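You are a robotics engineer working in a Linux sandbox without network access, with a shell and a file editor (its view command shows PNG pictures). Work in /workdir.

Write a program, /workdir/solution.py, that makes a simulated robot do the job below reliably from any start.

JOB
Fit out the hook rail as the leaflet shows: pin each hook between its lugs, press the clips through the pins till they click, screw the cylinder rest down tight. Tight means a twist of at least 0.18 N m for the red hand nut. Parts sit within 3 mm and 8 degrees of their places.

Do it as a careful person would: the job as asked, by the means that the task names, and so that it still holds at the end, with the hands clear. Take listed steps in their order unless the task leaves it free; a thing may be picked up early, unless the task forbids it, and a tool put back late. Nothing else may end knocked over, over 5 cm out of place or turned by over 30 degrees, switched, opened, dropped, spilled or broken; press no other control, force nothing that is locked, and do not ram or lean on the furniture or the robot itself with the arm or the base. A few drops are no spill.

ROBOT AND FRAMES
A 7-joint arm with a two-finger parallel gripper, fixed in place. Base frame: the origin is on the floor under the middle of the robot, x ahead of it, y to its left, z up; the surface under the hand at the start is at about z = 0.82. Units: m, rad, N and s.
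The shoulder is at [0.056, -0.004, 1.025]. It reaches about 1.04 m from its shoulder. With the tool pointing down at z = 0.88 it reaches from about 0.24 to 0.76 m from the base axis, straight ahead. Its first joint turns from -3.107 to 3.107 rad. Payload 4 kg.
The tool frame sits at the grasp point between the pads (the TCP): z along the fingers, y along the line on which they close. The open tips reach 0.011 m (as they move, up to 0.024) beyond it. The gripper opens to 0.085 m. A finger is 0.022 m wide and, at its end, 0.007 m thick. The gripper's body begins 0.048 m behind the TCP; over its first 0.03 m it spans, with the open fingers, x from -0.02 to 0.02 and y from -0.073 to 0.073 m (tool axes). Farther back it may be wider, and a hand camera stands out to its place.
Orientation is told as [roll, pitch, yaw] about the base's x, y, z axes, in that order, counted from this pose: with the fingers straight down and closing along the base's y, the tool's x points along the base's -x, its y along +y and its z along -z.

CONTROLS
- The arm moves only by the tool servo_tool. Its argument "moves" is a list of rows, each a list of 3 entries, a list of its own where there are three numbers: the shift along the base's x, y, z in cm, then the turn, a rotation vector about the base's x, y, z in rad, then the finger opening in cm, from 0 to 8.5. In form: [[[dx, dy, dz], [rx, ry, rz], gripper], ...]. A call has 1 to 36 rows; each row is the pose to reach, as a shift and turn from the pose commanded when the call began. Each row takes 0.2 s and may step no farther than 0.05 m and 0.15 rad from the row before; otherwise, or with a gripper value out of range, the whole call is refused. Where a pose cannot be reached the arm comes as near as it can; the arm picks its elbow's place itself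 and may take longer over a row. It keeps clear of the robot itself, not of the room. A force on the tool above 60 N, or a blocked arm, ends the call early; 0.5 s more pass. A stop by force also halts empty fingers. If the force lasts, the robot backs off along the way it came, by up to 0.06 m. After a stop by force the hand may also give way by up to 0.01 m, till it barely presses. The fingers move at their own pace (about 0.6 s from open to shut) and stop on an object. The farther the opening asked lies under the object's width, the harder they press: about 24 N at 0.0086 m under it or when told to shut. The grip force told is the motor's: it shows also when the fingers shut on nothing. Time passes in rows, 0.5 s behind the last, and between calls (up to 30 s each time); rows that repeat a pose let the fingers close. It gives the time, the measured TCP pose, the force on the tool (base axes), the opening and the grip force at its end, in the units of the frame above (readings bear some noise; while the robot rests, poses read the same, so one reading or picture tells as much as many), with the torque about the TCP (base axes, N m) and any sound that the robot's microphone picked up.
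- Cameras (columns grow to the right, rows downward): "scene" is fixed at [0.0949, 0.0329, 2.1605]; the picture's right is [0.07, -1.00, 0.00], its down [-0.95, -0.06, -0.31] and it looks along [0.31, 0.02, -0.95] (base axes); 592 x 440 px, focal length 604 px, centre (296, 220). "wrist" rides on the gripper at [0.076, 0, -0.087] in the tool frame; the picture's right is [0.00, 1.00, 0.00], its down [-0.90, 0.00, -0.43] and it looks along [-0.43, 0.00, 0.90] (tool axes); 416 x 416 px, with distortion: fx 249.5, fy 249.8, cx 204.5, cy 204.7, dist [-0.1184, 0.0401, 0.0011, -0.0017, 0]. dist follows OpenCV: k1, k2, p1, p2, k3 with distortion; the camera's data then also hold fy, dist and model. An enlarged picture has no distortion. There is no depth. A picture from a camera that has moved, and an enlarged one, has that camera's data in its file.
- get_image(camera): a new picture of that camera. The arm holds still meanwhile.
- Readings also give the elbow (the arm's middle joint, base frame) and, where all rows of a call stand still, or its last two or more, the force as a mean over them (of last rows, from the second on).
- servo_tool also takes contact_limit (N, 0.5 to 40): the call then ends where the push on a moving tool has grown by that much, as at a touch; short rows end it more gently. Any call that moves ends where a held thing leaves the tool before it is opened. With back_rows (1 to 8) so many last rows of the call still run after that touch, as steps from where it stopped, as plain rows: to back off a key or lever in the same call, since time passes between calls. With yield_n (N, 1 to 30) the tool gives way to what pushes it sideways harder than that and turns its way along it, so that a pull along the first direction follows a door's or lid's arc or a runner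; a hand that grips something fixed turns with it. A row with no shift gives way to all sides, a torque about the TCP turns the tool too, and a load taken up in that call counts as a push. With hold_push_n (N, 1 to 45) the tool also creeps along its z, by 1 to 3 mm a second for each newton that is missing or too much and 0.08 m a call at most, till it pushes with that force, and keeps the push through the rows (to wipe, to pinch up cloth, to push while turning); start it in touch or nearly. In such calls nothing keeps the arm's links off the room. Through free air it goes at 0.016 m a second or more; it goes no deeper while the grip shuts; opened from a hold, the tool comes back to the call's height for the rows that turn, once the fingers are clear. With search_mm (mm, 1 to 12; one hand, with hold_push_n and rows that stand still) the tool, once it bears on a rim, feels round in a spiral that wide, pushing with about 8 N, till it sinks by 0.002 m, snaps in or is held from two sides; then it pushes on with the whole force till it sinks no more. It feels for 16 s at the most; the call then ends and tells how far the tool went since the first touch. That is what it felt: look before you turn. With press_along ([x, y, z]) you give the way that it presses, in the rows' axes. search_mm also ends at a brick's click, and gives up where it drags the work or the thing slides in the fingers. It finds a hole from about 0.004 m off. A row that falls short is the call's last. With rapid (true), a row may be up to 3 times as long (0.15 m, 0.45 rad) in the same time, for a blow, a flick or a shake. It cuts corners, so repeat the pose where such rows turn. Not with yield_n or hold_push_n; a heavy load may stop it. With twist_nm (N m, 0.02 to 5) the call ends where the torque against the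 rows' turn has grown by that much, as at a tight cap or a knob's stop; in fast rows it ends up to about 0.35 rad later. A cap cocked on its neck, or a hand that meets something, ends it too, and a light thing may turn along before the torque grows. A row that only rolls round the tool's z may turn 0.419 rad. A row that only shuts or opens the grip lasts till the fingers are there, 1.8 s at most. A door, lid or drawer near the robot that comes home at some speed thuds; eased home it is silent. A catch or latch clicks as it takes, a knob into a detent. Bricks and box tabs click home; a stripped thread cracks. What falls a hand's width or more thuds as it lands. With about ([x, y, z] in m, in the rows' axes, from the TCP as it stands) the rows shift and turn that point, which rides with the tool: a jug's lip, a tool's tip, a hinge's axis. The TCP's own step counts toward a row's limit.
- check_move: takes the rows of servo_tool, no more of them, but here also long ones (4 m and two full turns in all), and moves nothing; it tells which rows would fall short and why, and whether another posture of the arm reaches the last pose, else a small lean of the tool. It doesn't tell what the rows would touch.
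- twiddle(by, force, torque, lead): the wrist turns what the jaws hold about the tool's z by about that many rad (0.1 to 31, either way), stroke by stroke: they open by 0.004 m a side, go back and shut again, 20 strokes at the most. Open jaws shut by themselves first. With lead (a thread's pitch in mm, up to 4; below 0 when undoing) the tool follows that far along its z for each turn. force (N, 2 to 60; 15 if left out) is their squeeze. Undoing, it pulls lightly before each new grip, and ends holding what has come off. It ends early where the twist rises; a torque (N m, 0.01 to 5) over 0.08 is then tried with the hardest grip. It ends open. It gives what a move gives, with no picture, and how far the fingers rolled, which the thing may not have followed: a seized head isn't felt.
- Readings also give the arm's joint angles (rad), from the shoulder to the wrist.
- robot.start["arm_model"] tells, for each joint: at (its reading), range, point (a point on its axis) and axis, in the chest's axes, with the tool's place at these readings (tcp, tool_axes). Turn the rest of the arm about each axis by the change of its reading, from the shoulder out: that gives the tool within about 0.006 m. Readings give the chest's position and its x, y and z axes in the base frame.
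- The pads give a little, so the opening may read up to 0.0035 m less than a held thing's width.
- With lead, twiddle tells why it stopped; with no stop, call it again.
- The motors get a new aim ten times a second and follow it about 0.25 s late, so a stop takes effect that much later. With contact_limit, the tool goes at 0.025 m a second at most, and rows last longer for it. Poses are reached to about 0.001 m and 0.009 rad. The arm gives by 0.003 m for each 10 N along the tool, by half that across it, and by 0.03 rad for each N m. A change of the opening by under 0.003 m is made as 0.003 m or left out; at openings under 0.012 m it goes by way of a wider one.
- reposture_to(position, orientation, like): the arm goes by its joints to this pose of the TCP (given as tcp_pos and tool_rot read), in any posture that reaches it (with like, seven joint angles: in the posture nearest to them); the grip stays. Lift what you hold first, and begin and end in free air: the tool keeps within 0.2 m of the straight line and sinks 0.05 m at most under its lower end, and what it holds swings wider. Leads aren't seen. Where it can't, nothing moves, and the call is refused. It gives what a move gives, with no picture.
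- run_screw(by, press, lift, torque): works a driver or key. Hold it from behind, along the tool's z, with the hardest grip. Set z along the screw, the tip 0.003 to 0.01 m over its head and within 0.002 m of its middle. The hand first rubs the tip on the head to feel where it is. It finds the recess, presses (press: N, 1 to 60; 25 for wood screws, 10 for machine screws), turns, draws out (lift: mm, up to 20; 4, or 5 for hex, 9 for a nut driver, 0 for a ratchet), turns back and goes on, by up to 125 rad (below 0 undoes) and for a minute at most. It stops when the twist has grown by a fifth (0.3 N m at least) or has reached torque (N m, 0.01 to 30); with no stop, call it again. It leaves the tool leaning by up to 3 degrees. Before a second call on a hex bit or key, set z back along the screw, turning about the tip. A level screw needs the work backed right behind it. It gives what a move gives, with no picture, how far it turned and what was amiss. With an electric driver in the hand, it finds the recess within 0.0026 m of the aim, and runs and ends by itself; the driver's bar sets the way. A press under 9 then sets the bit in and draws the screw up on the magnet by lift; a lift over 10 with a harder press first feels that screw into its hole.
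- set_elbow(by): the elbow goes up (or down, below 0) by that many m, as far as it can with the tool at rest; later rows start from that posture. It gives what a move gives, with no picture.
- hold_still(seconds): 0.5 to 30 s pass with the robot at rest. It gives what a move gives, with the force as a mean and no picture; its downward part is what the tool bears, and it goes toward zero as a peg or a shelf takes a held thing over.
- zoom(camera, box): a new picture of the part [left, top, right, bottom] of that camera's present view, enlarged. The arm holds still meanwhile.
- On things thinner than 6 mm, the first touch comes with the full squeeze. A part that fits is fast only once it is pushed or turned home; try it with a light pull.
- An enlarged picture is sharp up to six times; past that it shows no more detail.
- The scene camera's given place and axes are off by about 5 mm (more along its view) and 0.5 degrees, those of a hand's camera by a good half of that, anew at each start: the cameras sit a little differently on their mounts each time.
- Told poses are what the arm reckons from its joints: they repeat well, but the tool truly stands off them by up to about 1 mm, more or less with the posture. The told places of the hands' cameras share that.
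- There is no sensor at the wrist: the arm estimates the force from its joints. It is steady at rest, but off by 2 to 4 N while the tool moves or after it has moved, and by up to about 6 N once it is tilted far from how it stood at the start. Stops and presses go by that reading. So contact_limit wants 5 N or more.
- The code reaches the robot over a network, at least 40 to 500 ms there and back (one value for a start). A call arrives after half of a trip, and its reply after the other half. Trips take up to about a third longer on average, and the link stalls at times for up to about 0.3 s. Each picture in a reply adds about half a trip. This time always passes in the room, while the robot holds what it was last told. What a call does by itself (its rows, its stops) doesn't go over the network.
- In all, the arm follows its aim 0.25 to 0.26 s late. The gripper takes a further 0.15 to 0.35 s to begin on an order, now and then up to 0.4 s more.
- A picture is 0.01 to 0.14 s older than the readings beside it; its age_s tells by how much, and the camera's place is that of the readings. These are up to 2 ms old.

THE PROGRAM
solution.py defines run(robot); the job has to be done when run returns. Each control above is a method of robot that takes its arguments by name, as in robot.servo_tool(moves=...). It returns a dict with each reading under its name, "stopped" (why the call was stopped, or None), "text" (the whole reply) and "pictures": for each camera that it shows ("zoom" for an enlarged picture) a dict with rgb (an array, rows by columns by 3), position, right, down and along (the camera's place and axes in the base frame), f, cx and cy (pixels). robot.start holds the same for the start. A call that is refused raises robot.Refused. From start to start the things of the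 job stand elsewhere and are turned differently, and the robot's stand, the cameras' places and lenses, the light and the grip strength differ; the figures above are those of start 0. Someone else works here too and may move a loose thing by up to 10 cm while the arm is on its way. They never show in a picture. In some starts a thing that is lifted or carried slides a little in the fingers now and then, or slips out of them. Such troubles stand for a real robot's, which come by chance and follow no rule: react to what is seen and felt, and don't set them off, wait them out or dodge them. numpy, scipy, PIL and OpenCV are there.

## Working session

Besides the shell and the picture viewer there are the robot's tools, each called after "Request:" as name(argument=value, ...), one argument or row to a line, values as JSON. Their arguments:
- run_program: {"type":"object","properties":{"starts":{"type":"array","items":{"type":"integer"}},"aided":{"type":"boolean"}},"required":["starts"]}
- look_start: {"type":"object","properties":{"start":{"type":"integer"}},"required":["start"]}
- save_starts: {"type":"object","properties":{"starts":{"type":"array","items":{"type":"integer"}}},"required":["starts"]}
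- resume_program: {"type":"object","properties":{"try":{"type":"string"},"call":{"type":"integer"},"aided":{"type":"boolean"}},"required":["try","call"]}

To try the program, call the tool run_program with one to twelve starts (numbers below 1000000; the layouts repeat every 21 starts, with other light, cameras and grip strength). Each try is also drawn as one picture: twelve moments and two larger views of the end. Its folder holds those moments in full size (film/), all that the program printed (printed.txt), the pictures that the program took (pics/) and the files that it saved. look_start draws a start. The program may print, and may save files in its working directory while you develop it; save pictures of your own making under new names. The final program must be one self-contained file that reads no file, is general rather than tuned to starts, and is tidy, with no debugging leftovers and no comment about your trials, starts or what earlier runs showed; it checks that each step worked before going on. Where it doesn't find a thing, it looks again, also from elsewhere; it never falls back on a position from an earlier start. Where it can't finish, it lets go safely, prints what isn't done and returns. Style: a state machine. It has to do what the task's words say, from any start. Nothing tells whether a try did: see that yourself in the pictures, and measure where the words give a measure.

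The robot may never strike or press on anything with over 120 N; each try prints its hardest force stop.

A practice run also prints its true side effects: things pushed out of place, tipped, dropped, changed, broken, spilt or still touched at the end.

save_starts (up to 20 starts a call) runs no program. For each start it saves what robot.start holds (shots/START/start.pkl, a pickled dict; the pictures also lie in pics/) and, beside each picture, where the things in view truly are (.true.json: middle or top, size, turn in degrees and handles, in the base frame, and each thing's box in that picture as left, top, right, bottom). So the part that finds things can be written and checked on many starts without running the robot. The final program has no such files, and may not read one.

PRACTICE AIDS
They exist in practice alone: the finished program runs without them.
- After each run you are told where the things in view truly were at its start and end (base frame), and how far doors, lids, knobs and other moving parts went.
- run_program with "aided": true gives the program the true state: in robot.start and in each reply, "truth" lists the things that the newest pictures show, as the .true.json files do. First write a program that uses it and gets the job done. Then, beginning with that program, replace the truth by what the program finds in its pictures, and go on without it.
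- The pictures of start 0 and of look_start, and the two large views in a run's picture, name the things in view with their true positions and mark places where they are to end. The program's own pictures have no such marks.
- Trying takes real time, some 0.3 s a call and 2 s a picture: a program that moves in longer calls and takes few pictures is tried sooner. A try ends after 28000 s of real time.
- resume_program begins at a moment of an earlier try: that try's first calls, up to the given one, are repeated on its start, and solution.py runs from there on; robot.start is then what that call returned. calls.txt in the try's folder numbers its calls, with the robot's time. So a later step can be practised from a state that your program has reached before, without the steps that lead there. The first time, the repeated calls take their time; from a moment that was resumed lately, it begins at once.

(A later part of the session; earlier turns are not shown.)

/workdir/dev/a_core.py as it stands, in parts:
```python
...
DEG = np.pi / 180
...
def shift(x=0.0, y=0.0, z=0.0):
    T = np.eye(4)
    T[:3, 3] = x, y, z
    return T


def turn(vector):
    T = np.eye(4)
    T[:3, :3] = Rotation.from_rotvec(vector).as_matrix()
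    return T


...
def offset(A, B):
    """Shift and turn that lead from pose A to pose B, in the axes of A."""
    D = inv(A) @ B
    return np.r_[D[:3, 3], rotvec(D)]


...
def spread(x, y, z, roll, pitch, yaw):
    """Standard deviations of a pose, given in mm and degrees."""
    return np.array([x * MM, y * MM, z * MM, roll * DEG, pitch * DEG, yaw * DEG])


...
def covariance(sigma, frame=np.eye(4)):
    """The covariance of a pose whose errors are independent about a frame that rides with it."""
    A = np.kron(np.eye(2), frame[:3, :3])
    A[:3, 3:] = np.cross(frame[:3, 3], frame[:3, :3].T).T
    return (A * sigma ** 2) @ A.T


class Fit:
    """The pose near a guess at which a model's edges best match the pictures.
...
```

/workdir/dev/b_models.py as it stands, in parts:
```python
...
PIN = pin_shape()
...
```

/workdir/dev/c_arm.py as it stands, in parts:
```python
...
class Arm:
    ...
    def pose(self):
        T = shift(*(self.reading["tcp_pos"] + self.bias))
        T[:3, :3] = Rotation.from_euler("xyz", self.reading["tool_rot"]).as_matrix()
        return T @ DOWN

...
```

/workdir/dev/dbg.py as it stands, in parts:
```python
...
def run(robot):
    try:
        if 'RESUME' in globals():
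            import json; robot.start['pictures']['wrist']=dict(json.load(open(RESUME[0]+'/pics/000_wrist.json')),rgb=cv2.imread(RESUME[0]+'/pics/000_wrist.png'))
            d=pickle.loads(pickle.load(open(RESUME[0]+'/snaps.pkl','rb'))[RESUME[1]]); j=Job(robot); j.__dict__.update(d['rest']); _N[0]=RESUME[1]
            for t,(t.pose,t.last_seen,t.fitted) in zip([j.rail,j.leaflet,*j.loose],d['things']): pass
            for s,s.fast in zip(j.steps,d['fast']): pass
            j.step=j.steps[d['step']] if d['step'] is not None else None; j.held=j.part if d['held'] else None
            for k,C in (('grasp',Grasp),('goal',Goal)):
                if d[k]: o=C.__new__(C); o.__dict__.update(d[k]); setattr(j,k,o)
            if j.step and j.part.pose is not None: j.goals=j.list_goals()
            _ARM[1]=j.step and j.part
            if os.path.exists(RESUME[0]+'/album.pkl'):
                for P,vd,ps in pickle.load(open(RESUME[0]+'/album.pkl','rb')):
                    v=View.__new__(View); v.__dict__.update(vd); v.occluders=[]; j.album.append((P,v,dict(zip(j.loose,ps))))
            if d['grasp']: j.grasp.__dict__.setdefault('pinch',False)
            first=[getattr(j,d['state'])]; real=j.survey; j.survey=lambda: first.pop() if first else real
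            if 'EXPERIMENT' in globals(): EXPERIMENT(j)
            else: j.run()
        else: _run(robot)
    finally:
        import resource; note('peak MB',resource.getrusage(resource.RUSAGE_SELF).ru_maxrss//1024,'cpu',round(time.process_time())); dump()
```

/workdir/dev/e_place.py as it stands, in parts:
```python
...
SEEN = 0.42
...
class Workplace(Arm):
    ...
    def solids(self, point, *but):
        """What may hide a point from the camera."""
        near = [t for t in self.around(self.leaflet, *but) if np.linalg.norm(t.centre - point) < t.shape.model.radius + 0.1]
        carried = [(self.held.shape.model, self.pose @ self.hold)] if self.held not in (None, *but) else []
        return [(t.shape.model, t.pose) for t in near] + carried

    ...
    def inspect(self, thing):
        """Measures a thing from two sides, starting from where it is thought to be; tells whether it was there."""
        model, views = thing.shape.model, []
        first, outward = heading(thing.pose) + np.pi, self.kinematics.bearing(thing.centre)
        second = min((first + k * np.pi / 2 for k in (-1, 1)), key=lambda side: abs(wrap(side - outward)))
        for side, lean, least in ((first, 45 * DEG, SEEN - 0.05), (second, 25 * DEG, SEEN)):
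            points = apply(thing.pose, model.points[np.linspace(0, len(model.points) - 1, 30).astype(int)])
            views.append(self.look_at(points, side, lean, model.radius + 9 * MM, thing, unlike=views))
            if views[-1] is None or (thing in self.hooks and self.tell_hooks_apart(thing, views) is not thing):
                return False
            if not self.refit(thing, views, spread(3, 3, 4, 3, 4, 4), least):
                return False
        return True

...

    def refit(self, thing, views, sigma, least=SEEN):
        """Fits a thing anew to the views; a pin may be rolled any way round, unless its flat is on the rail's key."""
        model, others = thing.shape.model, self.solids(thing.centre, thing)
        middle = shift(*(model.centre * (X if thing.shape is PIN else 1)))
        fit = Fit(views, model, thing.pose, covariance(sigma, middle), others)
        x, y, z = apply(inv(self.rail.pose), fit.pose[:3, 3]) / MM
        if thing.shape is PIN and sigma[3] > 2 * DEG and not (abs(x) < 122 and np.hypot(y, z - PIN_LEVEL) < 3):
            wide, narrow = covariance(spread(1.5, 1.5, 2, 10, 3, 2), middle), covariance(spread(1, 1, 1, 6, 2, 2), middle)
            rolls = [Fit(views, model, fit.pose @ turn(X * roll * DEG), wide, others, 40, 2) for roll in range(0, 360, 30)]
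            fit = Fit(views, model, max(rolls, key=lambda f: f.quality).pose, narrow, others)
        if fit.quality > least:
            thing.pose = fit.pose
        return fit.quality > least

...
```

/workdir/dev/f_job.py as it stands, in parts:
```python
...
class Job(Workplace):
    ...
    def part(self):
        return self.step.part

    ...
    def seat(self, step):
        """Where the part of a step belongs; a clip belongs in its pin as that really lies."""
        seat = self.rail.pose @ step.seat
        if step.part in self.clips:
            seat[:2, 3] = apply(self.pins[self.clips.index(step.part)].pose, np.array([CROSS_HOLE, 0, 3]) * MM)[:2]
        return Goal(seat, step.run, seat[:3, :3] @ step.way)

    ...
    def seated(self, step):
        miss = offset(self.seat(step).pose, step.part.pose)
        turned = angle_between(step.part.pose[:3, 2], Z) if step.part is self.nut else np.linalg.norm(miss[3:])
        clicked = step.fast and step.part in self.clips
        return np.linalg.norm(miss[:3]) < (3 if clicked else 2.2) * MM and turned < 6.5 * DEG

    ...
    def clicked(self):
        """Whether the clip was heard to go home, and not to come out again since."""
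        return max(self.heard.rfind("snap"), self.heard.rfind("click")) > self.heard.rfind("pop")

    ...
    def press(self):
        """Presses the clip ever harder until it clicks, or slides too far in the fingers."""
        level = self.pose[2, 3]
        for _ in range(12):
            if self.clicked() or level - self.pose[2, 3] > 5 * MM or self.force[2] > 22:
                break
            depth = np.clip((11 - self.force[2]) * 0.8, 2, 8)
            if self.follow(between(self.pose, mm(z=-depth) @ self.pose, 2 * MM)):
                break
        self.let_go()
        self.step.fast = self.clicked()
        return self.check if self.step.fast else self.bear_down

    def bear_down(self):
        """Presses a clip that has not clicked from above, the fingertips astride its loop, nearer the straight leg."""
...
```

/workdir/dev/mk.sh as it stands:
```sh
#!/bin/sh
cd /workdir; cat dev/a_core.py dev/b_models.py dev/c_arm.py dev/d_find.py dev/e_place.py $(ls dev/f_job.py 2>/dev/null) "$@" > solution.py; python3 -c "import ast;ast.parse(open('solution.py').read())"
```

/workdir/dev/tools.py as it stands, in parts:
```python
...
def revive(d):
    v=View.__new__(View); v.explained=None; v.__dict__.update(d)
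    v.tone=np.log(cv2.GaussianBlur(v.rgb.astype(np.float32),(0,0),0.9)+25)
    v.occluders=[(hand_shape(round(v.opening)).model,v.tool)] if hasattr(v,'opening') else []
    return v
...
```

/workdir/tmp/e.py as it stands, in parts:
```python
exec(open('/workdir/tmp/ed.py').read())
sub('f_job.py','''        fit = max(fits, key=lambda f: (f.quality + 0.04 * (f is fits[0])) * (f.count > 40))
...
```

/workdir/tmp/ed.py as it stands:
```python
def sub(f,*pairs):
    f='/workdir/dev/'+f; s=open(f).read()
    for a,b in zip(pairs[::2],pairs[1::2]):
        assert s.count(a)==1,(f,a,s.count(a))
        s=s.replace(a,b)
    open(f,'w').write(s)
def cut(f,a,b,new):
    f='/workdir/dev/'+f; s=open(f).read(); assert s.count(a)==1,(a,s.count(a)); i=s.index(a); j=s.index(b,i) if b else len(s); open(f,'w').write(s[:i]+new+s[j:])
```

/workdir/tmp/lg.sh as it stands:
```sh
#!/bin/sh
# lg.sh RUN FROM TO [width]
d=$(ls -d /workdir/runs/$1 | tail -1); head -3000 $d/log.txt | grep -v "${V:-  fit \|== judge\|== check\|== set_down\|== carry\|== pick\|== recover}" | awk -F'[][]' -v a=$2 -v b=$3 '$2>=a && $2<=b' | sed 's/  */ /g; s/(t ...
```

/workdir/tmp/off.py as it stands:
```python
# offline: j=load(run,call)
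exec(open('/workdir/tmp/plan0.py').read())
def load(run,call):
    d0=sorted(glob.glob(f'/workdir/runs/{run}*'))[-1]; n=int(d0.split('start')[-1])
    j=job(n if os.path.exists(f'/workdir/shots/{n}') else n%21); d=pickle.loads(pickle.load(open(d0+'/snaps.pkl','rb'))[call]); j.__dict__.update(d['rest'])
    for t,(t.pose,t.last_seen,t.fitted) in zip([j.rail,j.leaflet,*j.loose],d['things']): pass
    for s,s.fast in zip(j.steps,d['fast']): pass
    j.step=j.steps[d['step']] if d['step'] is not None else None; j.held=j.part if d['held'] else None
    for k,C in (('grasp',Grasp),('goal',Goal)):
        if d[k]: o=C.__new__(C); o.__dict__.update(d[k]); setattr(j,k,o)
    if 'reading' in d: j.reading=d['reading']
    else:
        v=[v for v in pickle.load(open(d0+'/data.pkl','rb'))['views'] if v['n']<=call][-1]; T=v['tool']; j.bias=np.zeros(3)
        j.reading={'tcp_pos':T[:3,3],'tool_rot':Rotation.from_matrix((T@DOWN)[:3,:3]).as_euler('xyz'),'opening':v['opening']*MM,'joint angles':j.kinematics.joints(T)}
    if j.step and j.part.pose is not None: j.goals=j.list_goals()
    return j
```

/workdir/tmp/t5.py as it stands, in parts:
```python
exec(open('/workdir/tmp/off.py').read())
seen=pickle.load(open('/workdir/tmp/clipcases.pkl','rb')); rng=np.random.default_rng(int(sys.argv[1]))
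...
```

```bash
cd /workdir; for s in 22 23 24 26 27 28; do echo "--- $s"; grep -h "seat miss.*True\|twiddle" runs/056_start$s/log.txt | sed 's/  */ /g' | cut -c1-200 | grep -v "stop: None"; done
```

```text
--- 22
[84] seat miss [-0.32 0.77 -0.74 -0.04 0.04 1.07] fitted True
[130] seat miss [-0.4 0.2 -0.62 2.38 0.17 -0.05] fitted True
[171] seat miss [-0.91 0.67 0.11 -2.42 -0.15 0.09] fitted True
[205] seat miss [-0.26 -0.22 -0.03 -0.19 0.13 -0.72] fitted True
[247] seat miss [-0.43 -0.23 -0.66 2.2 -0.36 0.28] fitted True
[291] seat miss [-0.06 0.04 0.45 0.46 -0.42 -0.46] fitted True
[322] seat miss [-0.37 0.41 -0.35 -0.16 -0.2 0.19] fitted True
[383] call twiddle {'by': 12.5, 'force': 20, 'torque': 0.3, 'lead': 1.25} stop: the twist at the wrist rose to the torque asked for {'fingers rolled': 0.367, 'strokes': 2} F [ 0.91 -0.83 0.25] M [-0.0
[391] seat miss [ 0.27 0.38 -0.06 0.34 -0.57 -91.82] fitted True
--- 23
[84] seat miss [-0.66 0.85 -1.11 -0.01 0.03 0.37] fitted True
[125] seat miss [-0.71 -0.04 0.07 -3.36 0.17 -0.08] fitted True
[163] seat miss [-0.39 -0.07 -0.17 -2.84 -0.32 -0.1 ] fitted True
[198] seat miss [ 0.24 0.2 -0.44 -0. -0.07 -0.07] fitted True
[268] seat miss [-0.94 -0.05 -0.47 -0.99 -0.54 -0.02] fitted True
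[303] seat miss [-1.02 1.08 -0.63 2.21 0.87 -1.05] fitted True
[330] seat miss [-0.42 0.41 -0.21 -0.47 -0.11 0.24] fitted True
[367] call twiddle {'by': 12.5, 'force': 20, 'torque': 0.3, 'lead': 1.25} stop: the twist at the wrist rose to the torque asked for {'fingers rolled': 0.367, 'strokes': 2} F [0.58 1.13 0.83] M [-0.23 
[375] seat miss [-0.19 -0.03 -0.48 -0.8 -0.31 38.01] fitted True
--- 24
[225] seat miss [-0.62 0.63 -0.84 -0.17 -0.25 -0.79] fitted True
[265] seat miss [-0.42 -0.34 -0.4 -4.39 0.15 -0.13] fitted True
[373] seat miss [-1.06 -1.99 -1.21 -2.64 0.43 -0.7 ] fitted True
[412] seat miss [ 0.58 -1.23 -0.12 -0.14 0.16 -0.17] fitted True
[446] seat miss [-0.69 -0.36 -0.02 -1.75 0.52 0. ] fitted True
[509] seat miss [-1.14 -0.96 0.14 -1.44 0.53 -0.81] fitted True
[543] seat miss [-0.33 -0.43 -0.47 -0.55 0.06 0.27] fitted True
[574] call twiddle {'by': 12.5, 'force': 20, 'torque': 0.3, 'lead': 1.25} stop: the twist at the wrist rose to the torque asked for {'fingers rolled': 0.541, 'strokes': 3} F [ 0.33 -0.1 0.48] M [-0.32
[620] seat miss [ 0.05 -0.26 -0.39 -0.56 -1.93 -128.54] fitted True
--- 26
[91] seat miss [-0.02 0.21 -0.43 0.1 -0.04 -0.85] fitted True
[134] seat miss [-0.55 -0.48 -0.4 0.32 -0.57 -0.28] fitted True
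[304] seat miss [-0.58 0.68 0.23 -3.23 0.19 -0.08] fitted True
[400] seat miss [ 0.07 0.62 0.29 -0.15 -0.01 -0.27] fitted True
[441] seat miss [-0.37 -0.01 0.05 -3.57 0.5 0.25] fitted True
[483] seat miss [-0.91 -1.16 0.19 -3.18 0.4 -0.85] fitted True
[530] seat miss [ 0.34 0.38 -0.59 -0.3 -0.27 -0.43] fitted True
[563] call twiddle {'by': 12.5, 'force': 20, 'torque': 0.3, 'lead': 1.25} stop: the twist at the wrist rose to the torque asked for {'fingers rolled': 0.367, 'strokes': 2} F [ 0.02 -0.79 -1.36] M [0.1
[571] seat miss [ -0.4 0.08 -0.13 -0.82 -0.04 -137.15] fitted True
--- 27
[87] seat miss [-0.17 0.22 -0.11 0.11 0.02 0.85] fitted True
[141] seat miss [-0.67 0.21 0.11 -2.81 0.32 0.35] fitted True
[186] seat miss [-0.7 -0.5 -0.48 -3.08 0.24 -0.04] fitted True
[221] seat miss [-0.27 0.38 0.24 -0.16 -0.2 0.12] fitted True
[264] seat miss [-0.29 0.41 -0.74 -1.55 -0.15 -0.12] fitted True
[307] seat miss [-0.75 -0.9 -0.58 -2.52 -0.14 0.57] fitted True
[339] seat miss [ 0.6 0. -0.45 0.08 -0.31 0.18] fitted True
[371] call twiddle {'by': 12.5, 'force': 20, 'torque': 0.3, 'lead': 1.25} stop: the twist at the wrist rose to the torque asked for {'fingers rolled': 0.977, 'strokes': 2} F [-0.9 1.16 -0.04] M [-0.21
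[379] seat miss [-0.21 -0.03 -0.19 -0.18 0.31 31.78] fitted True
--- 28
[89] seat miss [ 0.13 0.45 -0.38 0.17 -0.25 0.05] fitted True
[245] seat miss [-0.54 -0.04 -0.4 -3.32 0.13 0.02] fitted True
[336] seat miss [-0.78 -0.1 -0.01 2.83 -0.12 2.26] fitted True
[370] seat miss [-0.16 0.32 -0.25 -0.14 -0.03 -0.06] fitted True
[479] seat miss [-0.61 0.25 -0.33 -2.64 1.59 0.57] fitted True
[597] seat miss [-0.99 -1.11 -0.02 1.43 -0.03 4.4 ] fitted True
[624] seat miss [-0.42 0.24 -0.42 0.01 -0.12 -0.05] fitted True
[656] call twiddle {'by': 12.5, 'force': 20, 'torque': 0.3, 'lead': 1.25} stop: the twist at the wrist rose to the torque asked for {'fingers rolled': 0.367, 'strokes': 2} F [ 2.38 1.94 -0.54] M [-0.3
[664] seat miss [ -0.02 0.12 -0.39 0.43 0.19 -19.69] fitted True
```

```bash
cd /workdir; V=XXXX tmp/lg.sh 056_start24 86 113 150; cat tmp/show.py
```

```text
[89] {'cl': 5} stop: row 26: touch {} F [ 2. -0.8 0.6] w 12.1
[89] part vs goal [-0.83 -0.01 -1.29 0.39 0.05 0.16]
[91] == check cylinder hook t 171
[95] fit CYLINDER_HOOK [95] 0.96 103 d [-0.05 0. -0.22 -0.01 0.04 -0.01]
[97] fit CYLINDER_HOOK [95, 97] 0.72 310 d [-0.04 0. 0. 0. 0.03 0.04]
[97] == judge cylinder hook t 184
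[97] seat miss [-0.93 -2.92 -7.3 -2.95 -0.07 -0.25] fitted False
[97] == pick cylinder hook t 184
[97] grasp [[0, -8, 68], 12, 0.3, -90, ('lean', 12), ('depth', 27)] gap 24 slant 9 0.1 s
[102] fit CYLINDER_HOOK [102] 0.82 152 d [ 0.25 1.69 0.15 0.9 -0.1 0.01]
[109] == carry cylinder hook t 209
[110] hold change [-0.41 -0.47 -0.29 -0.3 -0.26 0.61] w 12.1 grip 21.8 q 0.7
[112] hold change [-0.08 0.38 -0.21 0.43 0.14 -0.94] w 12.1 grip 21.5 q 0.74
[112] fit RAIL [112] 0.67 528 d [ 0.07 0.19 -0.31 0.03 0.01 0.01]
[112] == set_down cylinder hook t 211
# usage: show.py nc scale run n1 n2- ... run n...   (suffix '-' = no overlay)
exec(open('/workdir/dev/tools.py').read())
ims=[]
for a in sys.argv[3:]:
    if '_' in a:
        D=pickle.load(open(f'/workdir/runs/{a}/data.pkl','rb')); V={v['n']:v for v in D['views']}; continue
    n=min(V,key=lambda k:abs(k-int(a.rstrip('-')))); fs=[f for f in D['fits'] if n in f[0] and f[1] not in (None,'PADS')]
    fs=[f for f in fs if f[0]==fs[-1][0] and f[1]==fs[-1][1]] if a[-1]!='-' else []
    fs=[max(fs,key=lambda f:f[4])] if len(fs)>=16 else fs[-1:]
    ims.append(draw(revive(V[n]),[(globals()[f[1]].model,f[3]) for f in fs],float(sys.argv[2]),f'{n} '+' '.join(f'{f[1]} {f[4]:.2f}' for f in fs),gap=5))
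sheet(ims,int(sys.argv[1]))
```

```bash
cd /workdir; python3 tmp/show.py 3 1.1 056_start24 82 95 97 102 110 112; grep -n "\[9[1-7]\]" runs/056_start24/log.txt | cut -c1-170
```

```text
20:[91] == check cylinder hook t 171
21:[95]   fit CYLINDER_HOOK [95] 0.96 103 d [-0.05  0.   -0.22 -0.01  0.04 -0.01]
22:[97]   fit CYLINDER_HOOK [95, 97] 0.72 310 d [-0.04  0.    0.    0.    0.03  0.04]
23:[97] == judge cylinder hook t 184
24:[97]   seat miss [-0.93 -2.92 -7.3  -2.95 -0.07 -0.25] fitted False
25:[97] == pick cylinder hook t 184
26:[97]   grasp [[0, -8, 68], 12, 0.3, -90, ('lean', 12), ('depth', 27)] gap 24 slant 9 0.1 s
```

View /workdir/tmp/a.png

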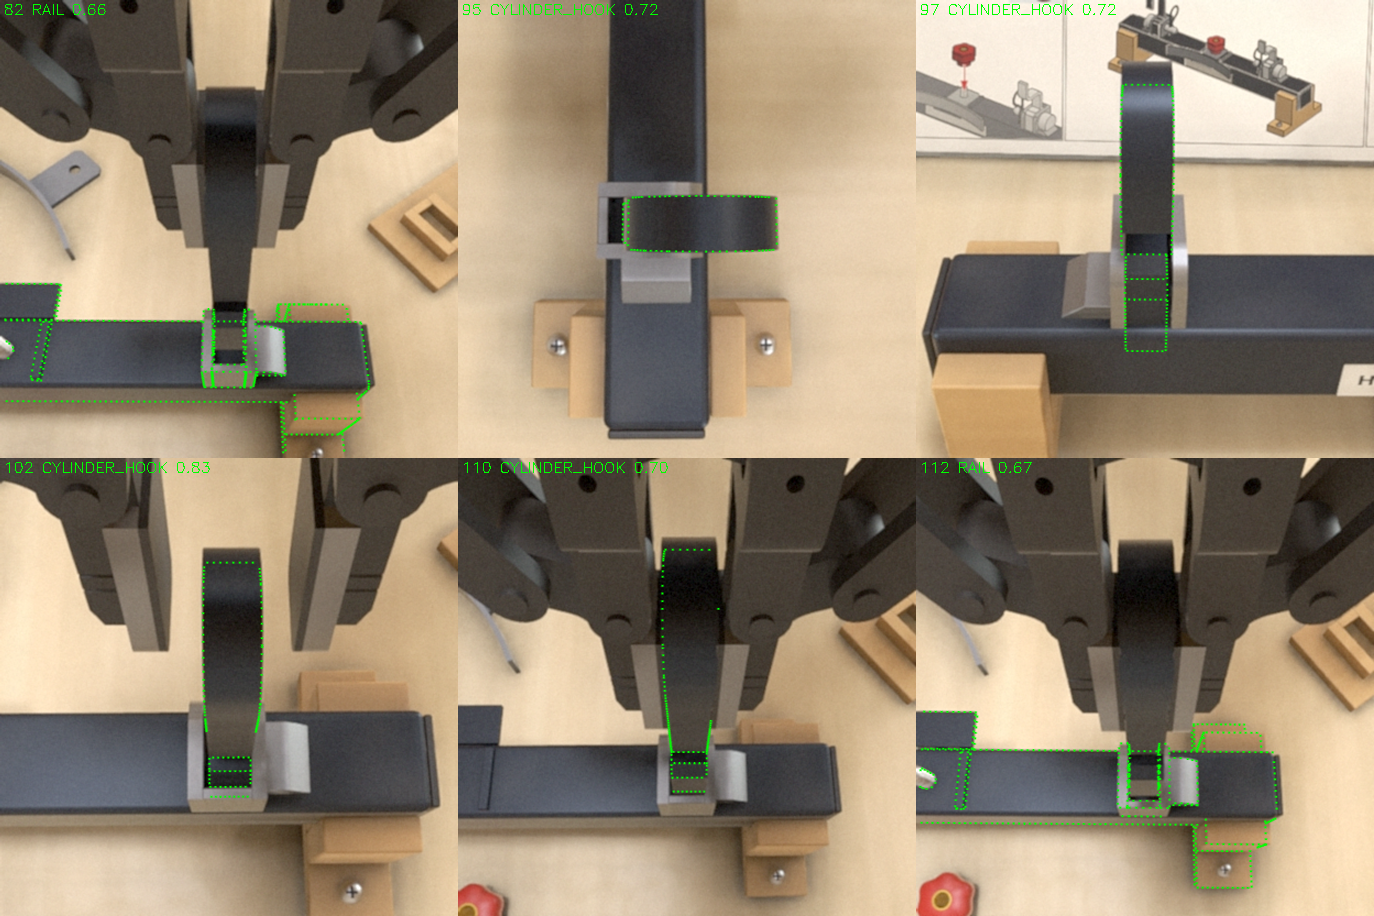

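```bash
cd /workdir; python3 - <<'E'
exec(open('tmp/ed.py').read())
sub('e_place.py','''        model, views = thing.shape.model, []
        first, outward''','''        model, views, expected = thing.shape.model, [], thing.pose
        first, outward''','''            if not self.refit(thing, views, spread(3, 3, 4, 3, 4, 4), least):
''','''            if not self.refit(thing, views, spread(3, 3, 4, 3, 4, 4), least, [expected]):
''','''    def refit(self, thing, views, sigma, least=SEEN):
''','''    def refit(self, thing, views, sigma, least=SEEN, guesses=()):
''','''        fit = Fit(views, model, thing.pose, covariance(sigma, middle), others)
        x, y, z''','''        fit = max((Fit(views, model, T, covariance(sigma, middle), others) for T in (thing.pose, *guesses)),
                  key=lambda f: f.quality)
        x, y, z''')
E
dev/mk.sh dev/dbg.py; cat dev/tools.py; cat > tmp/t6.py <<'E'
exec(open('/workdir/tmp/off.py').read())
import glob
# replay every 'check' of the recent runs: old result against the fit from the expected pose
for d0 in sorted(glob.glob('/workdir/runs/05[26]_start*')):
    D=pickle.load(open(d0+'/data.pkl','rb')); V={v['n']:v for v in D['views']}; S=pickle.load(open(d0+'/snaps.pkl','rb'))
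    ks=sorted(S)
    for k,k2 in zip(ks,ks[1:]):
        d=pickle.loads(S[k]); e=pickle.loads(S[k2])
        if d['state']!='check' or e['state']!='judge': continue
        j=load(d0.split('/')[-1],k); p=j.part; exp=p.pose; got=e['things'][2+j.loose.index(p)][0]
        vs=[revive(V[n]) for n in V if k<n<=k2]
        if len(vs)!=2: continue
        m=p.shape.model; mid=shift(*(m.centre*(X if p.shape is PIN else 1))); o=j.solids(p.centre,p)
        a=Fit(vs,m,got,covariance(spread(.2,.2,.2,.2,.2,.2),mid),o); b=Fit(vs,m,exp,covariance(spread(3,3,4,3,4,4),mid),o)
        dd=offset(a.pose,b.pose)/spread(1,1,1,1,1,1)
        if np.abs(dd[:3]).max()>0.8 or np.abs(dd[3:]).max()>2: print(d0[-11:],k,p.name,round(a.quality,2),round(b.quality,2),dd.round(1),flush=True)
E
time python3 tmp/t6.py
```

```text
import pickle,glob,json,os,sys,time,warnings
warnings.filterwarnings("ignore",message="Gimbal")
for f in ('a_core','b_models','c_arm','d_find','e_place','f_job'):
    if os.path.exists(f'/workdir/dev/{f}.py'): exec(compile(open(f'/workdir/dev/{f}.py').read(),f,'exec'))
np.set_printoptions(precision=2,suppress=True,linewidth=170)
U=spread(1,1,1,1,1,1)
def revive(d):
    v=View.__new__(View); v.explained=None; v.__dict__.update(d)
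    v.tone=np.log(cv2.GaussianBlur(v.rgb.astype(np.float32),(0,0),0.9)+25)
    v.occluders=[(hand_shape(round(v.opening)).model,v.tool)] if hasattr(v,'opening') else []
    return v
def draw(view,objs,sc=1.3,label='',flip=True,gamma=0.75,gap=3.0):
    im=cv2.resize((255*(view.rgb/255.)**gamma).astype(np.uint8),None,fx=sc,fy=sc,interpolation=cv2.INTER_CUBIC)
    cols=[(0,255,0),(255,0,255),(0,255,255),(255,0,0),(0,0,255),(255,255,0)]
    for k,(m,T) in enumerate(objs):
        o=Outline(view,m,T,[x for j,x in enumerate(objs) if j!=k],gap=gap)
        for p in (o.pixels+.5)*sc-.5: cv2.circle(im,tuple(int(round(x*16)) for x in p),int(8*max(sc*.7,1)),cols[k%6],-1,cv2.LINE_AA,4)
    if flip: im=np.ascontiguousarray(im[::-1,::-1])
    cv2.putText(im,label,(3,14),0,0.5,(0,255,0),1)
    return im
def sheet(ims,nc,name='/workdir/tmp/a.png'):
    ims=list(ims)
    while len(ims)%nc: ims.append(ims[0]*0)
    cv2.imwrite(name,np.vstack([np.hstack(ims[i:i+nc]) for i in range(0,len(ims),nc)])[...,::-1])
def fmt(T): return np.r_[T[:3,3]*1000,Rotation.from_matrix(T[:3,:3]).as_euler('xyz',degrees=True)]
052_start16 527 right pin 0.68 0.68 [-0.   0.  -0.  -2.1  0.  -0.1]
052_start16 696 right clip 0.7 0.38 [-1.1  2.7  1.5  1.3  3.5  4.5]
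052_start16 818 right clip 0.69 0.47 [-1.1  1.1 -0.2  5.3  1.3 -0.3]
052_start16 1040 right clip 0.72 0.48 [ 0.1  1.7 -1.1  6.  -0.2 -0.5]
052_start18 223 left clip 0.76 0.62 [-2.2 -1.   0.2 -1.4  2.4 -1.1]
052_start18 244 left clip 0.77 0.6 [ 0.4  0.5  0.9 -0.4 -2.2  4. ]
052_start18 711 right clip 0.59 0.68 [-1.4 -0.1  2.4  1.2  0.3 -0.1]
052_start18 802 hand nut 0.63 0.45 [ 0.7  0.  -0.1 -0.1 -1.8 11.1]
052_start19 411 hand nut 0.64 0.54 [-0.3  0.3  0.   0.7  0.9  4.7]
052_start21 346 hand nut 0.45 0.43 [ 0.  -0.1 -0.  -0.2 -0.  11.7]
052_start30 403 hand nut 0.45 0.45 [-0.   0.   0.  -0.   0.1 -6.1]
056_start23 369 hand nut 0.56 0.55 [-0.3  0.5  0.   2.   1.5  2.2]
056_start24 91 cylinder hook 0.7 0.83 [ 0.   3.7  7.2  3.2 -0.  -0. ]
056_start24 182 cylinder hook 0.7 0.79 [ 0.   4.5  1.6  4.5 -0.  -0. ]
056_start24 328 left clip 0.58 0.59 [ 1.  -1.5  0.8 -2.  -1.3 -0.3]
056_start24 362 left clip 0.54 0.49 [ -0.2   3.1 -11.7   3.    0.3  -0.1]
056_start26 252 left clip 0.46 0.47 [ 0.6  1.2 -0.2  2.  -0.8 -0.1]
056_start26 565 hand nut 0.59 0.37 [-0.9  0.5  1.3  1.1  0.8 12. ]
056_start28 152 left pin 0.69 0.26 [  0.   -6.6  -1.8 -78.7  -8.8   6.9]
056_start28 313 left clip 0.45 0.52 [-1.8 -0.8  0.9  1.5  3.8  4.7]
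056_start28 658 hand nut 0.65 0.48 [ 0.  -0.3 -0.  -0.8 -0.  11.1]
real	1m39.546s
user	2m10.298s
sys	0m0.551s
```

```bash
cd /workdir; V=XXXX tmp/lg.sh 056_start24 326 374 140; echo; V=XXXX tmp/lg.sh 056_start24 574 622 140
```

```text
[326] {} F [ 3.63 -1.45 4.99] w 17.6
[328] == check left clip t 639
[332] fit CLIP [332] 0.51 83 d [ 1.29 0.64 0.39 -0.01 -2.64 4.62]
[339] fit CLIP [332, 339] 0.57 396 d [-1.8 -3.47 -1.08 3.9 2.72 2.29]
[339] == judge left clip t 662
[339] seat miss [-1.43 -4.16 0.73 -4.39 0.65 3.86] fitted False
[339] == pick left clip t 662
[339] grasp [[0.0, 9.4, 37.8], 21.3, 2.0, 180, 0, -10, 7, 11] gap 33 slant 12 0.0 s
[342] fit CLIP [342] 0.54 281 d [ 0.5 -0.06 0.12 -0.18 -0.45 -0.55]
[345] {'cl': 15} stop: None {'heard': 'pop'} F [ 0.09 -0.49 -1.35] w 20.9
[345] == carry left clip t 675
[346] hold change [-0.05 0.08 0.08 6.79 0.5 -0.69] w 20.9 grip 21.4 q 0.68
[348] hold change [-0.21 -0.03 0.29 0.05 0.39 0.02] w 20.9 grip 21.5 q 0.66
[348] fit RAIL [348] 0.7 884 d [-0.19 -0.08 -0.42 0.07 0.06 -0.11]
[348] == set_down left clip t 679
[352] {'cl': 5} stop: row 19: touch {} F [0.4 0.3 1.3] w 20.9
[352] part vs goal [ 0.38 0.02 0.51 -0.27 0.01 0.13]
[352] == press left clip t 691
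[353] {} F [0.21 0.15 8.59] w 20.9
[354] {} F [1.69 0.53 9.38] w 21.1
[355] {} F [ 2.48 0.61 10.81] w 21.1
[356] {} F [ 1.78 0.36 13.37] w 21.1
[357] {} F [ 1.4 0.28 14.84] w 21.1
[358] {} F [ 0.71 -0.04 17.53] w 21.1
[359] {} stop: None {'heard': 'snap'} F [-0.4 -0.8 11.55] w 20.9
[362] == check left clip t 707
[366] fit CLIP [366] 0.81 127 d [-1.49 -0.86 1.51 0.21 0.39 -0.81]
[373] fit CLIP [366, 373] 0.58 404 d [ 0.07 -2.35 8.65 -2.69 -0.21 -0. ]
[373] == judge left clip t 730
[373] seat miss [-1.06 -1.99 -1.21 -2.64 0.43 -0.7 ] fitted True
[373] == find hose hook t 730

[574] call twiddle {'by': 12.5, 'force': 20, 'torque': 0.3, 'lead': 1.25} stop: the twist at the wrist rose to the torque asked for {'finger
[576] == check hand nut t 1325
[579] fit NUT [579] 0.42 453 d [-0.97 -0.57 -2.73 0.01 1.91 1.49]
[581] fit NUT [579, 581] 0.4 969 d [ 1.02 0.05 -0.52 0.34 -1.13 -2.14]
[581] == find hand nut t 1335
[585] fit NUT [585] 0.42 465 d [ 2.16 0.01 -1.58 0.05 -1.16 3.41]
[591] fit NUT [585, 591] 0.41 982 d [-1.08 0.28 1.1 0.73 -0.2 -8.46]
[607] discern hand nut [593, 600, 607] [625. 186. 900.] q [0.57, 0.57, 0.57, 0.57] [624.57 185.9 889.57 0.2 -1.23 140.86] 7.6 s
[613] fit NUT [613] 0.66 477 d [-1. 0.01 0.31 -0.6 1.67 0.42]
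[620] fit NUT [613, 620] 0.54 948 d [ 0.75 -0.01 -0.5 1.55 -1.52 0.2 ]
[620] == judge hand nut t 1419
[620] seat miss [ 0.05 -0.26 -0.39 -0.56 -1.93 -128.54] fitted True
[620] == finish t 1419
[622] peak MB 263 cpu 62
```

```bash
cd /workdir; tmp/lg.sh 056_start28 89 600 130 | grep -v "^\[[0-9]*\] {.*} F"
```

```text
[89] seat miss [ 0.13 0.45 -0.38 0.17 -0.25 0.05] fitted True
[89] == find left pin t 185
[97] seat miss [601.14 202.83 842.91 1.62 0.05 43.42] fitted False
[97] grasp [[-4.9, 0.0, 0.0], 22.0, 1.0, 0, 0, -3, 10, 4.5] gap 29 slant 3 0.5 s
[106] hold change [-1.4 0.47 0.39 -0.28 -0.08 0.43] w 22.1 grip 20.8 q 0.69
[107] !! TROUBLE the arm stopped (stopped in row 6: the held thing left the tool)
[108] == find left pin t 230
[112] changes 112 vs 30 [(202, [236, 139]), (76, [236, 190]), (22, [268, 100])]
[123] discern left pin [114, 116, 123] [610. 185. 837.] q [0.64, 0.64, 0.59, 0.59] [ 615.64 185.96 838.55 86.14 9.43 -157.59] 4.5 
[128] seat miss [ 615.66 185.83 838.64 86.32 9.74 -157.66] fitted False
[128] grasp [[32, 0, 0], 10.0, 4.6, 0, 270, -15, -7.8, 3.2] gap 17 slant 6 3.5 s
[140] hold change [-0.86 -0.09 1.65 -3.86 -0.76 0.69] w 9.9 grip 20.9 q 0.74
[140] goal cost 30
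[144] hold change [-0.1 -0. 0.11 0.05 -0.66 -0.08] w 9.9 grip 21.1 q 0.67
[144] goal cost 30
[150] part vs goal [ 0.22 -2.85 -0.24 0.21 0.24 -0.07]
[159] seat miss [ 474.75 148.26 830.7 166.72 9.04 -112.02] fitted False
[159] grasp [[19, 0, 0], 10.0, 3.6, 180, -195, -35, -7.8, 3.2] gap 22 slant 44 0.7 s
[169] hold change [-0.23 0.06 -0. -0.61 -0.02 -0.16] w 9.7 grip 20.2 q 0.79
[169] goal cost 20
[173] hold change [-0.1 -0.04 0.09 0.16 0.15 -0.14] w 9.7 grip 20.4 q 0.73
[173] goal cost 20
[180] part vs goal [-2.49 -0.03 0.06 -0.1 0.17 0.07]
[188] seat miss [ 472.02 130.49 829.94 -172.35 -89.57 -95.27] fitted False
[188] grasp [[19, 0, 0], 10.0, 3.6, 0, 0, 45, 7.8, 3.2] gap 22 slant 45 4.1 s
[197] hold change [ 0.34 0.05 -0.05 0.07 -1. 0.2 ] w 9.9 grip 20.6 q 0.69
[197] goal cost 10
[201] hold change [-0.28 -0.05 0.04 -0.46 1.27 0.01] w 9.9 grip 20.9 q 0.64
[201] goal cost 10
[205] part vs goal [-0.36 -0.42 -3.32 -0.09 0.21 0.34]
[214] seat miss [474.97 110.56 826.42 -0.2 1.89 90.43] fitted False
[214] grasp [[-4.9, 0.0, 0.0], 22.0, 1.0, 0, 0, -3, 10, 4.5] gap 34 slant 1 0.1 s
[224] hold change [-0.73 0.54 0.79 -0.69 0.03 0.2 ] w 21.6 grip 21.1 q 0.8
[231] hold change [-0.12 -0.04 0.1 0.1 -0.05 0.03] w 21.6 grip 20.3 q 0.85
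[234] part vs goal [ 1.02 -0.32 -0.41 0.03 0.16 0.5 ]
[245] seat miss [-0.54 -0.04 -0.4 -3.32 0.13 0.02] fitted True
[245] == find left clip t 539
[252] seat miss [633.58 157.08 827.6 -2.1 -0.93 -47.38] fitted False
[252] grasp [[0.0, 9.4, 37.8], 21.3, 0.1, 180, 0, -7, 8, 15] gap 33 slant 6 0.1 s
[261] hold change [ 0.01 -0.08 0.2 0.49 0.11 -0.67] w 21.2 grip 20.8 q 0.73
[267] hold change [-0.38 -0.13 0.31 -0.12 0.41 0.46] w 21.2 grip 20.8 q 0.79
[273] part vs goal [-0.2 0.25 -0.23 0.03 -0.17 0.17]
[273] == press left clip t 602
[280] == bear_down left clip t 616
[321] seat miss [-0.42 -4.13 1.84 -6.95 -1.56 -2.6 ] fitted False
[321] grasp [[0.0, 9.4, 37.8], 21.3, 0.1, 180, 0, -7, 8, 15] gap 33 slant 9 0.0 s
[327] !! TROUBLE the left clip is no longer where it was
[327] == find left clip t 704
[336] seat miss [-0.78 -0.1 -0.01 2.83 -0.12 2.26] fitted True
[336] == find hose hook t 723
[345] seat miss [161.36 633.32 840.5 0.05 -0.04 -12.29] fitted False
[345] grasp [[0, -5, 37], 12, 0.0, -90, ('lean', 0), ('depth', 21)] gap 24 slant 0 0.0 s
[354] hold change [-0.04 0. 0.29 -0.12 0.13 -0.2 ] w 12.0 grip 20.4 q 0.87
[359] hold change [-0.09 0.01 0.06 0.11 0.18 0.23] w 12.0 grip 20.8 q 0.88
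[362] part vs goal [-0.46 -0.17 -0.48 -0.11 0.17 -0.02]
[370] seat miss [-0.16 0.32 -0.25 -0.14 -0.03 -0.06] fitted True
[370] == find right pin t 797
[388] discern right pin [381, 385, 388] [395. 195. 845.] q [0.12, 0.1, 0.09, 0.09] None 3.9 s
[403] seat miss [528.73 292.14 825.33 1.24 1.92 6.22] fitted False
[403] == drag right pin t 876
[419] seat miss [470.41 260.46 826.59 0.17 2.27 1.52] fitted False
[419] grasp [[16.4, 0.0, 0.0], 52.6, 5, -90, 0, 0, ('depth', 3)] gap 60 slant 2 0.5 s
[428] hold change [-0.58 0.54 0.55 -1.57 -0.08 -1.07] w 52.9 grip 20.8 q 0.64
[428] goal cost 10
[432] hold change [-0.19 -0.01 0.29 -0.13 -0.01 -0.15] w 52.9 grip 20.7 q 0.66
[432] goal cost 10
[439] part vs goal [-0.24 -0.19 -2.37 0.06 -0.11 -0.19]
[448] seat miss [458.13 128.64 825.67 -0.09 1.89 -1.06] fitted False
[448] grasp [[-4.9, 0.0, 0.0], 22.0, 1.0, 0, 0, -3, 10, 4.5] gap 34 slant 1 0.1 s
[458] hold change [-0.94 0.28 0.71 -0.17 -0.55 0.69] w 22.1 grip 21.4 q 0.81
[464] hold change [ 0.16 -0.03 -0.15 0.77 -0.04 -0.15] w 22.1 grip 20.7 q 0.8
[470] part vs goal [ 1.27 0.05 -0.43 0.28 0.48 0.06]
[479] seat miss [-0.61 0.25 -0.33 -2.64 1.59 0.57] fitted True
[479] == find right clip t 1039
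[486] seat miss [674.28 195.62 827.39 -2.21 -0.14 -45.77] fitted False
[486] grasp [[0.0, 9.4, 37.8], 21.3, 0.1, 180, 0, -7, 8, 15] gap 33 slant 7 0.0 s
[493] hold change [-0.07 -0.66 -0.14 0.42 0.03 -0.38] w 21.2 grip 20.9 q 0.74
[500] hold change [-0.31 -0.04 -1.59 10.83 0.04 -1.2 ] w 20.5 grip 20.4 q 0.77
[502] hold change [-0.02 -0.02 0.02 -0.02 0.03 -0.19] w 20.5 grip 20.8 q 0.8
[506] part vs goal [-0.15 -1.5 0.37 -0.21 0.16 0.03]
[506] == press right clip t 1104
[514] == bear_down right clip t 1118
[521] seat miss [ 1.47 -4.11 0.14 -4.59 -2.29 -0.11] fitted False
[521] grasp [[0.0, 9.4, 37.8], 21.3, 0.1, 180, 0, -7, 8, 15] gap 33 slant 7 0.0 s
[531] hold change [-0.54 0.19 -0.21 4.63 -3.38 1.03] w 21.2 grip 20.1 q 0.8
[533] hold change [ 0.17 -0.02 -0.19 0.03 -0.2 1.14] w 21.2 grip 20.8 q 0.79
[538] part vs goal [ 0.6 -0.2 14.87 -0.02 -0.02 -0.26]
[539] !! TROUBLE the right clip stuck 15 mm before its seat
[541] hold change [ 0.02 -0.24 -0.05 0.1 0.26 0.2 ] w 21.2 grip 21.2 q 0.8
[543] hold change [ 0.06 -0.01 -0.06 -0.03 -0.17 0.09] w 21.2 grip 21.3 q 0.8
[548] part vs goal [ 0.68 -0.54 14.7 -0.13 -0.32 0.09]
[549] !! TROUBLE the right clip stuck 15 mm before its seat
[551] hold change [ 0.12 -0.07 0.04 0.02 0.04 0.1 ] w 21.2 grip 20.9 q 0.81
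[552] hold change [ 0.06 0.02 -0.04 0.04 -0.06 0.03] w 21.2 grip 20.9 q 0.82
[559] part vs goal [ 0.07 -0.59 -0.22 -0.04 0.16 -0.16]
[559] == press right clip t 1211
[565] == bear_down right clip t 1223
[597] seat miss [-0.99 -1.11 -0.02 1.43 -0.03 4.4 ] fitted True
[597] == find cylinder rest t 1284
```

```bash
cd /workdir; V=XXXX tmp/lg.sh 056_start24 296 312 140 | grep fit;  V=XXXX tmp/lg.sh 056_start28 280 336 140 | grep -v "{}"; python3 tmp/show.py 3 1.1 056_start24 339 339- 373 056_start28 321 321- 336
```

```text
[303] fit CLIP [303] 0.8 82 d [ 0.11 0.5 -0.06 -0.04 -0.68 -3.38]
[310] fit CLIP [303, 310] 0.67 399 d [-0.43 -2.53 5.72 -7.72 0.62 0.07]
[280] == bear_down left clip t 616
[287] fit CLIP [287] 0.83 128 d [ 0.5 0.19 -0.08 -0.43 0.25 0.66]
[294] fit CLIP [287, 294] 0.72 413 d [-0.7 -2.3 6.78 -8.52 0.9 -0.14]
[313] == check left clip t 675
[318] fit CLIP [318] 0.41 217 d [ 2.61 -0. -0.22 0.91 -2.99 -2.8 ]
[321] fit CLIP [318, 321] 0.45 403 d [-1.75 -2.53 0.53 1.03 0.72 -0.63]
[321] == judge left clip t 693
[321] seat miss [-0.42 -4.13 1.84 -6.95 -1.56 -2.6 ] fitted False
[321] == pick left clip t 693
[321] grasp [[0.0, 9.4, 37.8], 21.3, 0.1, 180, 0, -7, 8, 15] gap 33 slant 9 0.0 s
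[327] fit CLIP [327] 0.46 262 d [-0.29 -1.03 -0.13 0.06 0.55 -0.24]
[327] !! TROUBLE the left clip is no longer where it was
[327] == recover left clip t 704
[327] == find left clip t 704
[333] fit CLIP [333] 0.74 280 d [ 0.12 4.04 -0.51 7.75 -0.06 4.96]
[336] fit CLIP [333, 336] 0.68 590 d [-0.33 1.11 -0.86 2.01 0.82 0.08]
[336] == judge left clip t 723
[336] seat miss [-0.78 -0.1 -0.01 2.83 -0.12 2.26] fitted True
[336] == find hose hook t 723
```

View /workdir/tmp/a.png

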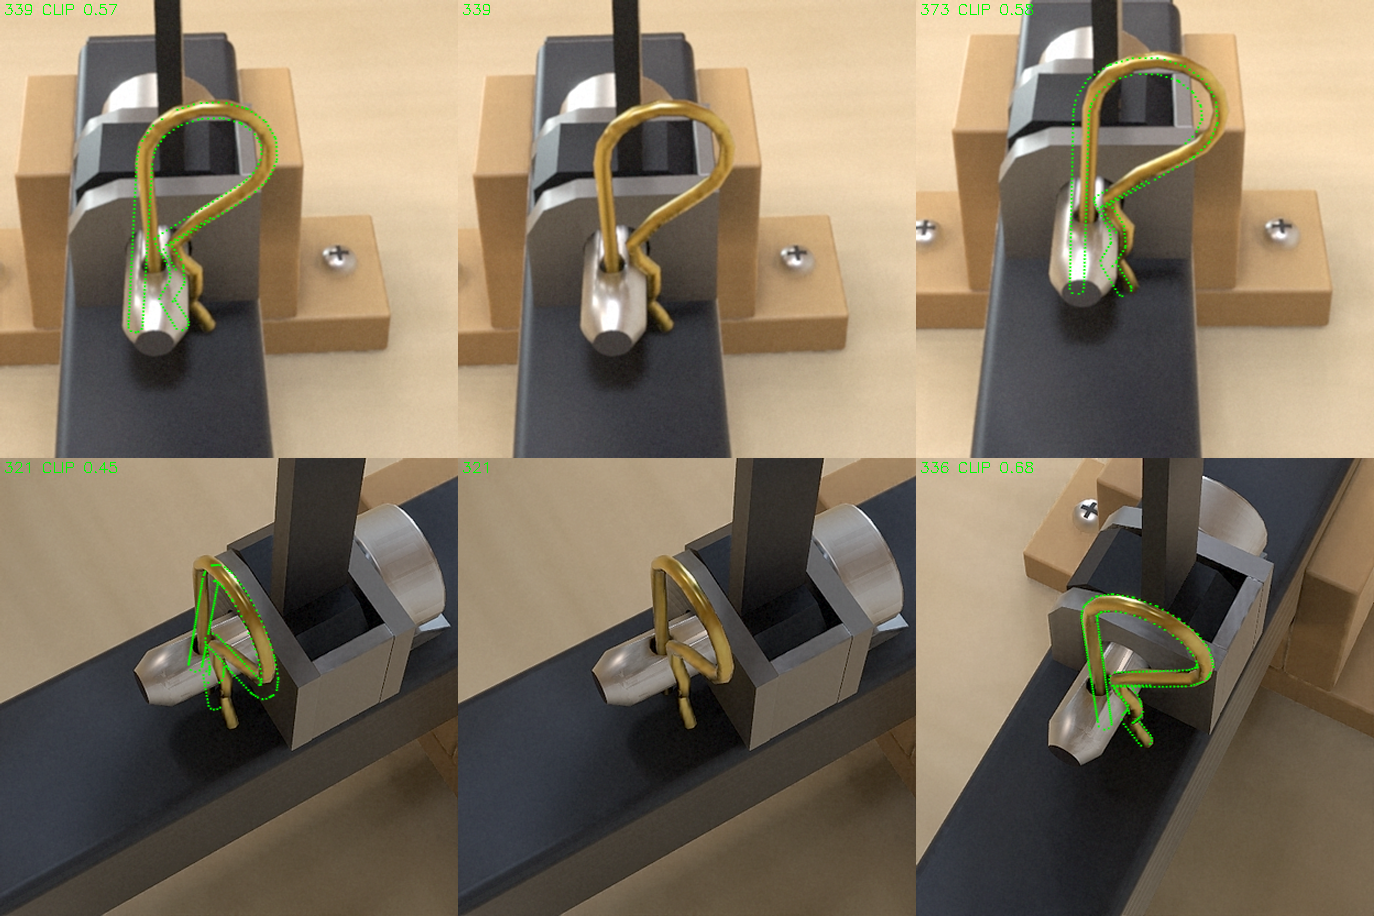

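```bash
cd /workdir; python3 - <<'E'
exec(open('tmp/ed.py').read())
sub('e_place.py','''        model, views, expected = thing.shape.model, [], thing.pose
''','''        model, views = thing.shape.model, []
        expected = [thing.pose @ turn(Z * a * DEG) for a in ((0, -20, 20) if thing is self.nut else (0,))]
''','least, [expected]):','least, expected):')
sub('f_job.py','''        level = self.pose[2, 3]
        for _ in range(12):
''','''        level, unpressed = self.pose[2, 3], self.pose @ self.hold
        for _ in range(12):
''','''        self.step.fast = self.clicked()
        return self.check if self.step.fast else self.bear_down
''','''        self.step.fast = self.clicked()
        self.part.pose = self.seat(self.step).pose if self.step.fast else unpressed
        return self.check if self.step.fast else self.bear_down
''','''        self.step.fast = self.clicked()
        return self.check

''','''        if self.clicked():
            self.step.fast, self.part.pose = True, seat
        return self.check

''')
E
dev/mk.sh dev/dbg.py; cat > tmp/t7.py <<'E'
exec(open('/workdir/tmp/off.py').read())
import glob
for d0 in sorted(glob.glob('/workdir/runs/05[026]_start*')):
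    D=pickle.load(open(d0+'/data.pkl','rb')); V={v['n']:v for v in D['views']}; S=pickle.load(open(d0+'/snaps.pkl','rb'))
    ks=sorted(S)
    for k,k2 in zip(ks,ks[1:]):
        d=pickle.loads(S[k]); e=pickle.loads(S[k2])
        if d['state']!='check' or d['step'] not in (2,5,7) or not d['fast'][d['step']]: continue
        j=load(d0.split('/')[-1],k); p=j.part
        vs=[revive(V[n]) for n in V if k<n<=k2]
        if len(vs)!=2: continue
        if p is not j.nut: p.pose=j.seat(j.step).pose
        exp=[p.pose@turn(Z*a*DEG) for a in ((0,-20,20) if p is j.nut else (0,))]
        r=[j.refit(p,vs[:n],spread(3,3,4,3,4,4),SEEN-.05*(n==1),exp) for n in (1,2)]
        q=Fit(vs,p.shape.model,p.pose,spread(.1,.1,.1,.1,.1,.1),j.solids(p.centre,p)).quality
        print(d0[-11:],k,p.name,r,round(q,2),(offset(j.seat(j.step).pose,p.pose)/U).round(1),j.seated(j.step),flush=True)
E
time python3 tmp/t7.py
```

```text
Traceback (most recent call last):
  File "/workdir/tmp/t7.py", line 4, in <module>
    D=pickle.load(open(d0+'/data.pkl','rb')); V={v['n']:v for v in D['views']}; S=pickle.load(open(d0+'/snaps.pkl','rb'))
                  ~~~~^^^^^^^^^^^^^^^^^^^^^
FileNotFoundError: [Errno 2] No such file or directory: '/workdir/runs/050_start12/data.pkl'

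real	0m0.500s
user	0m0.635s
sys	0m0.036s
```

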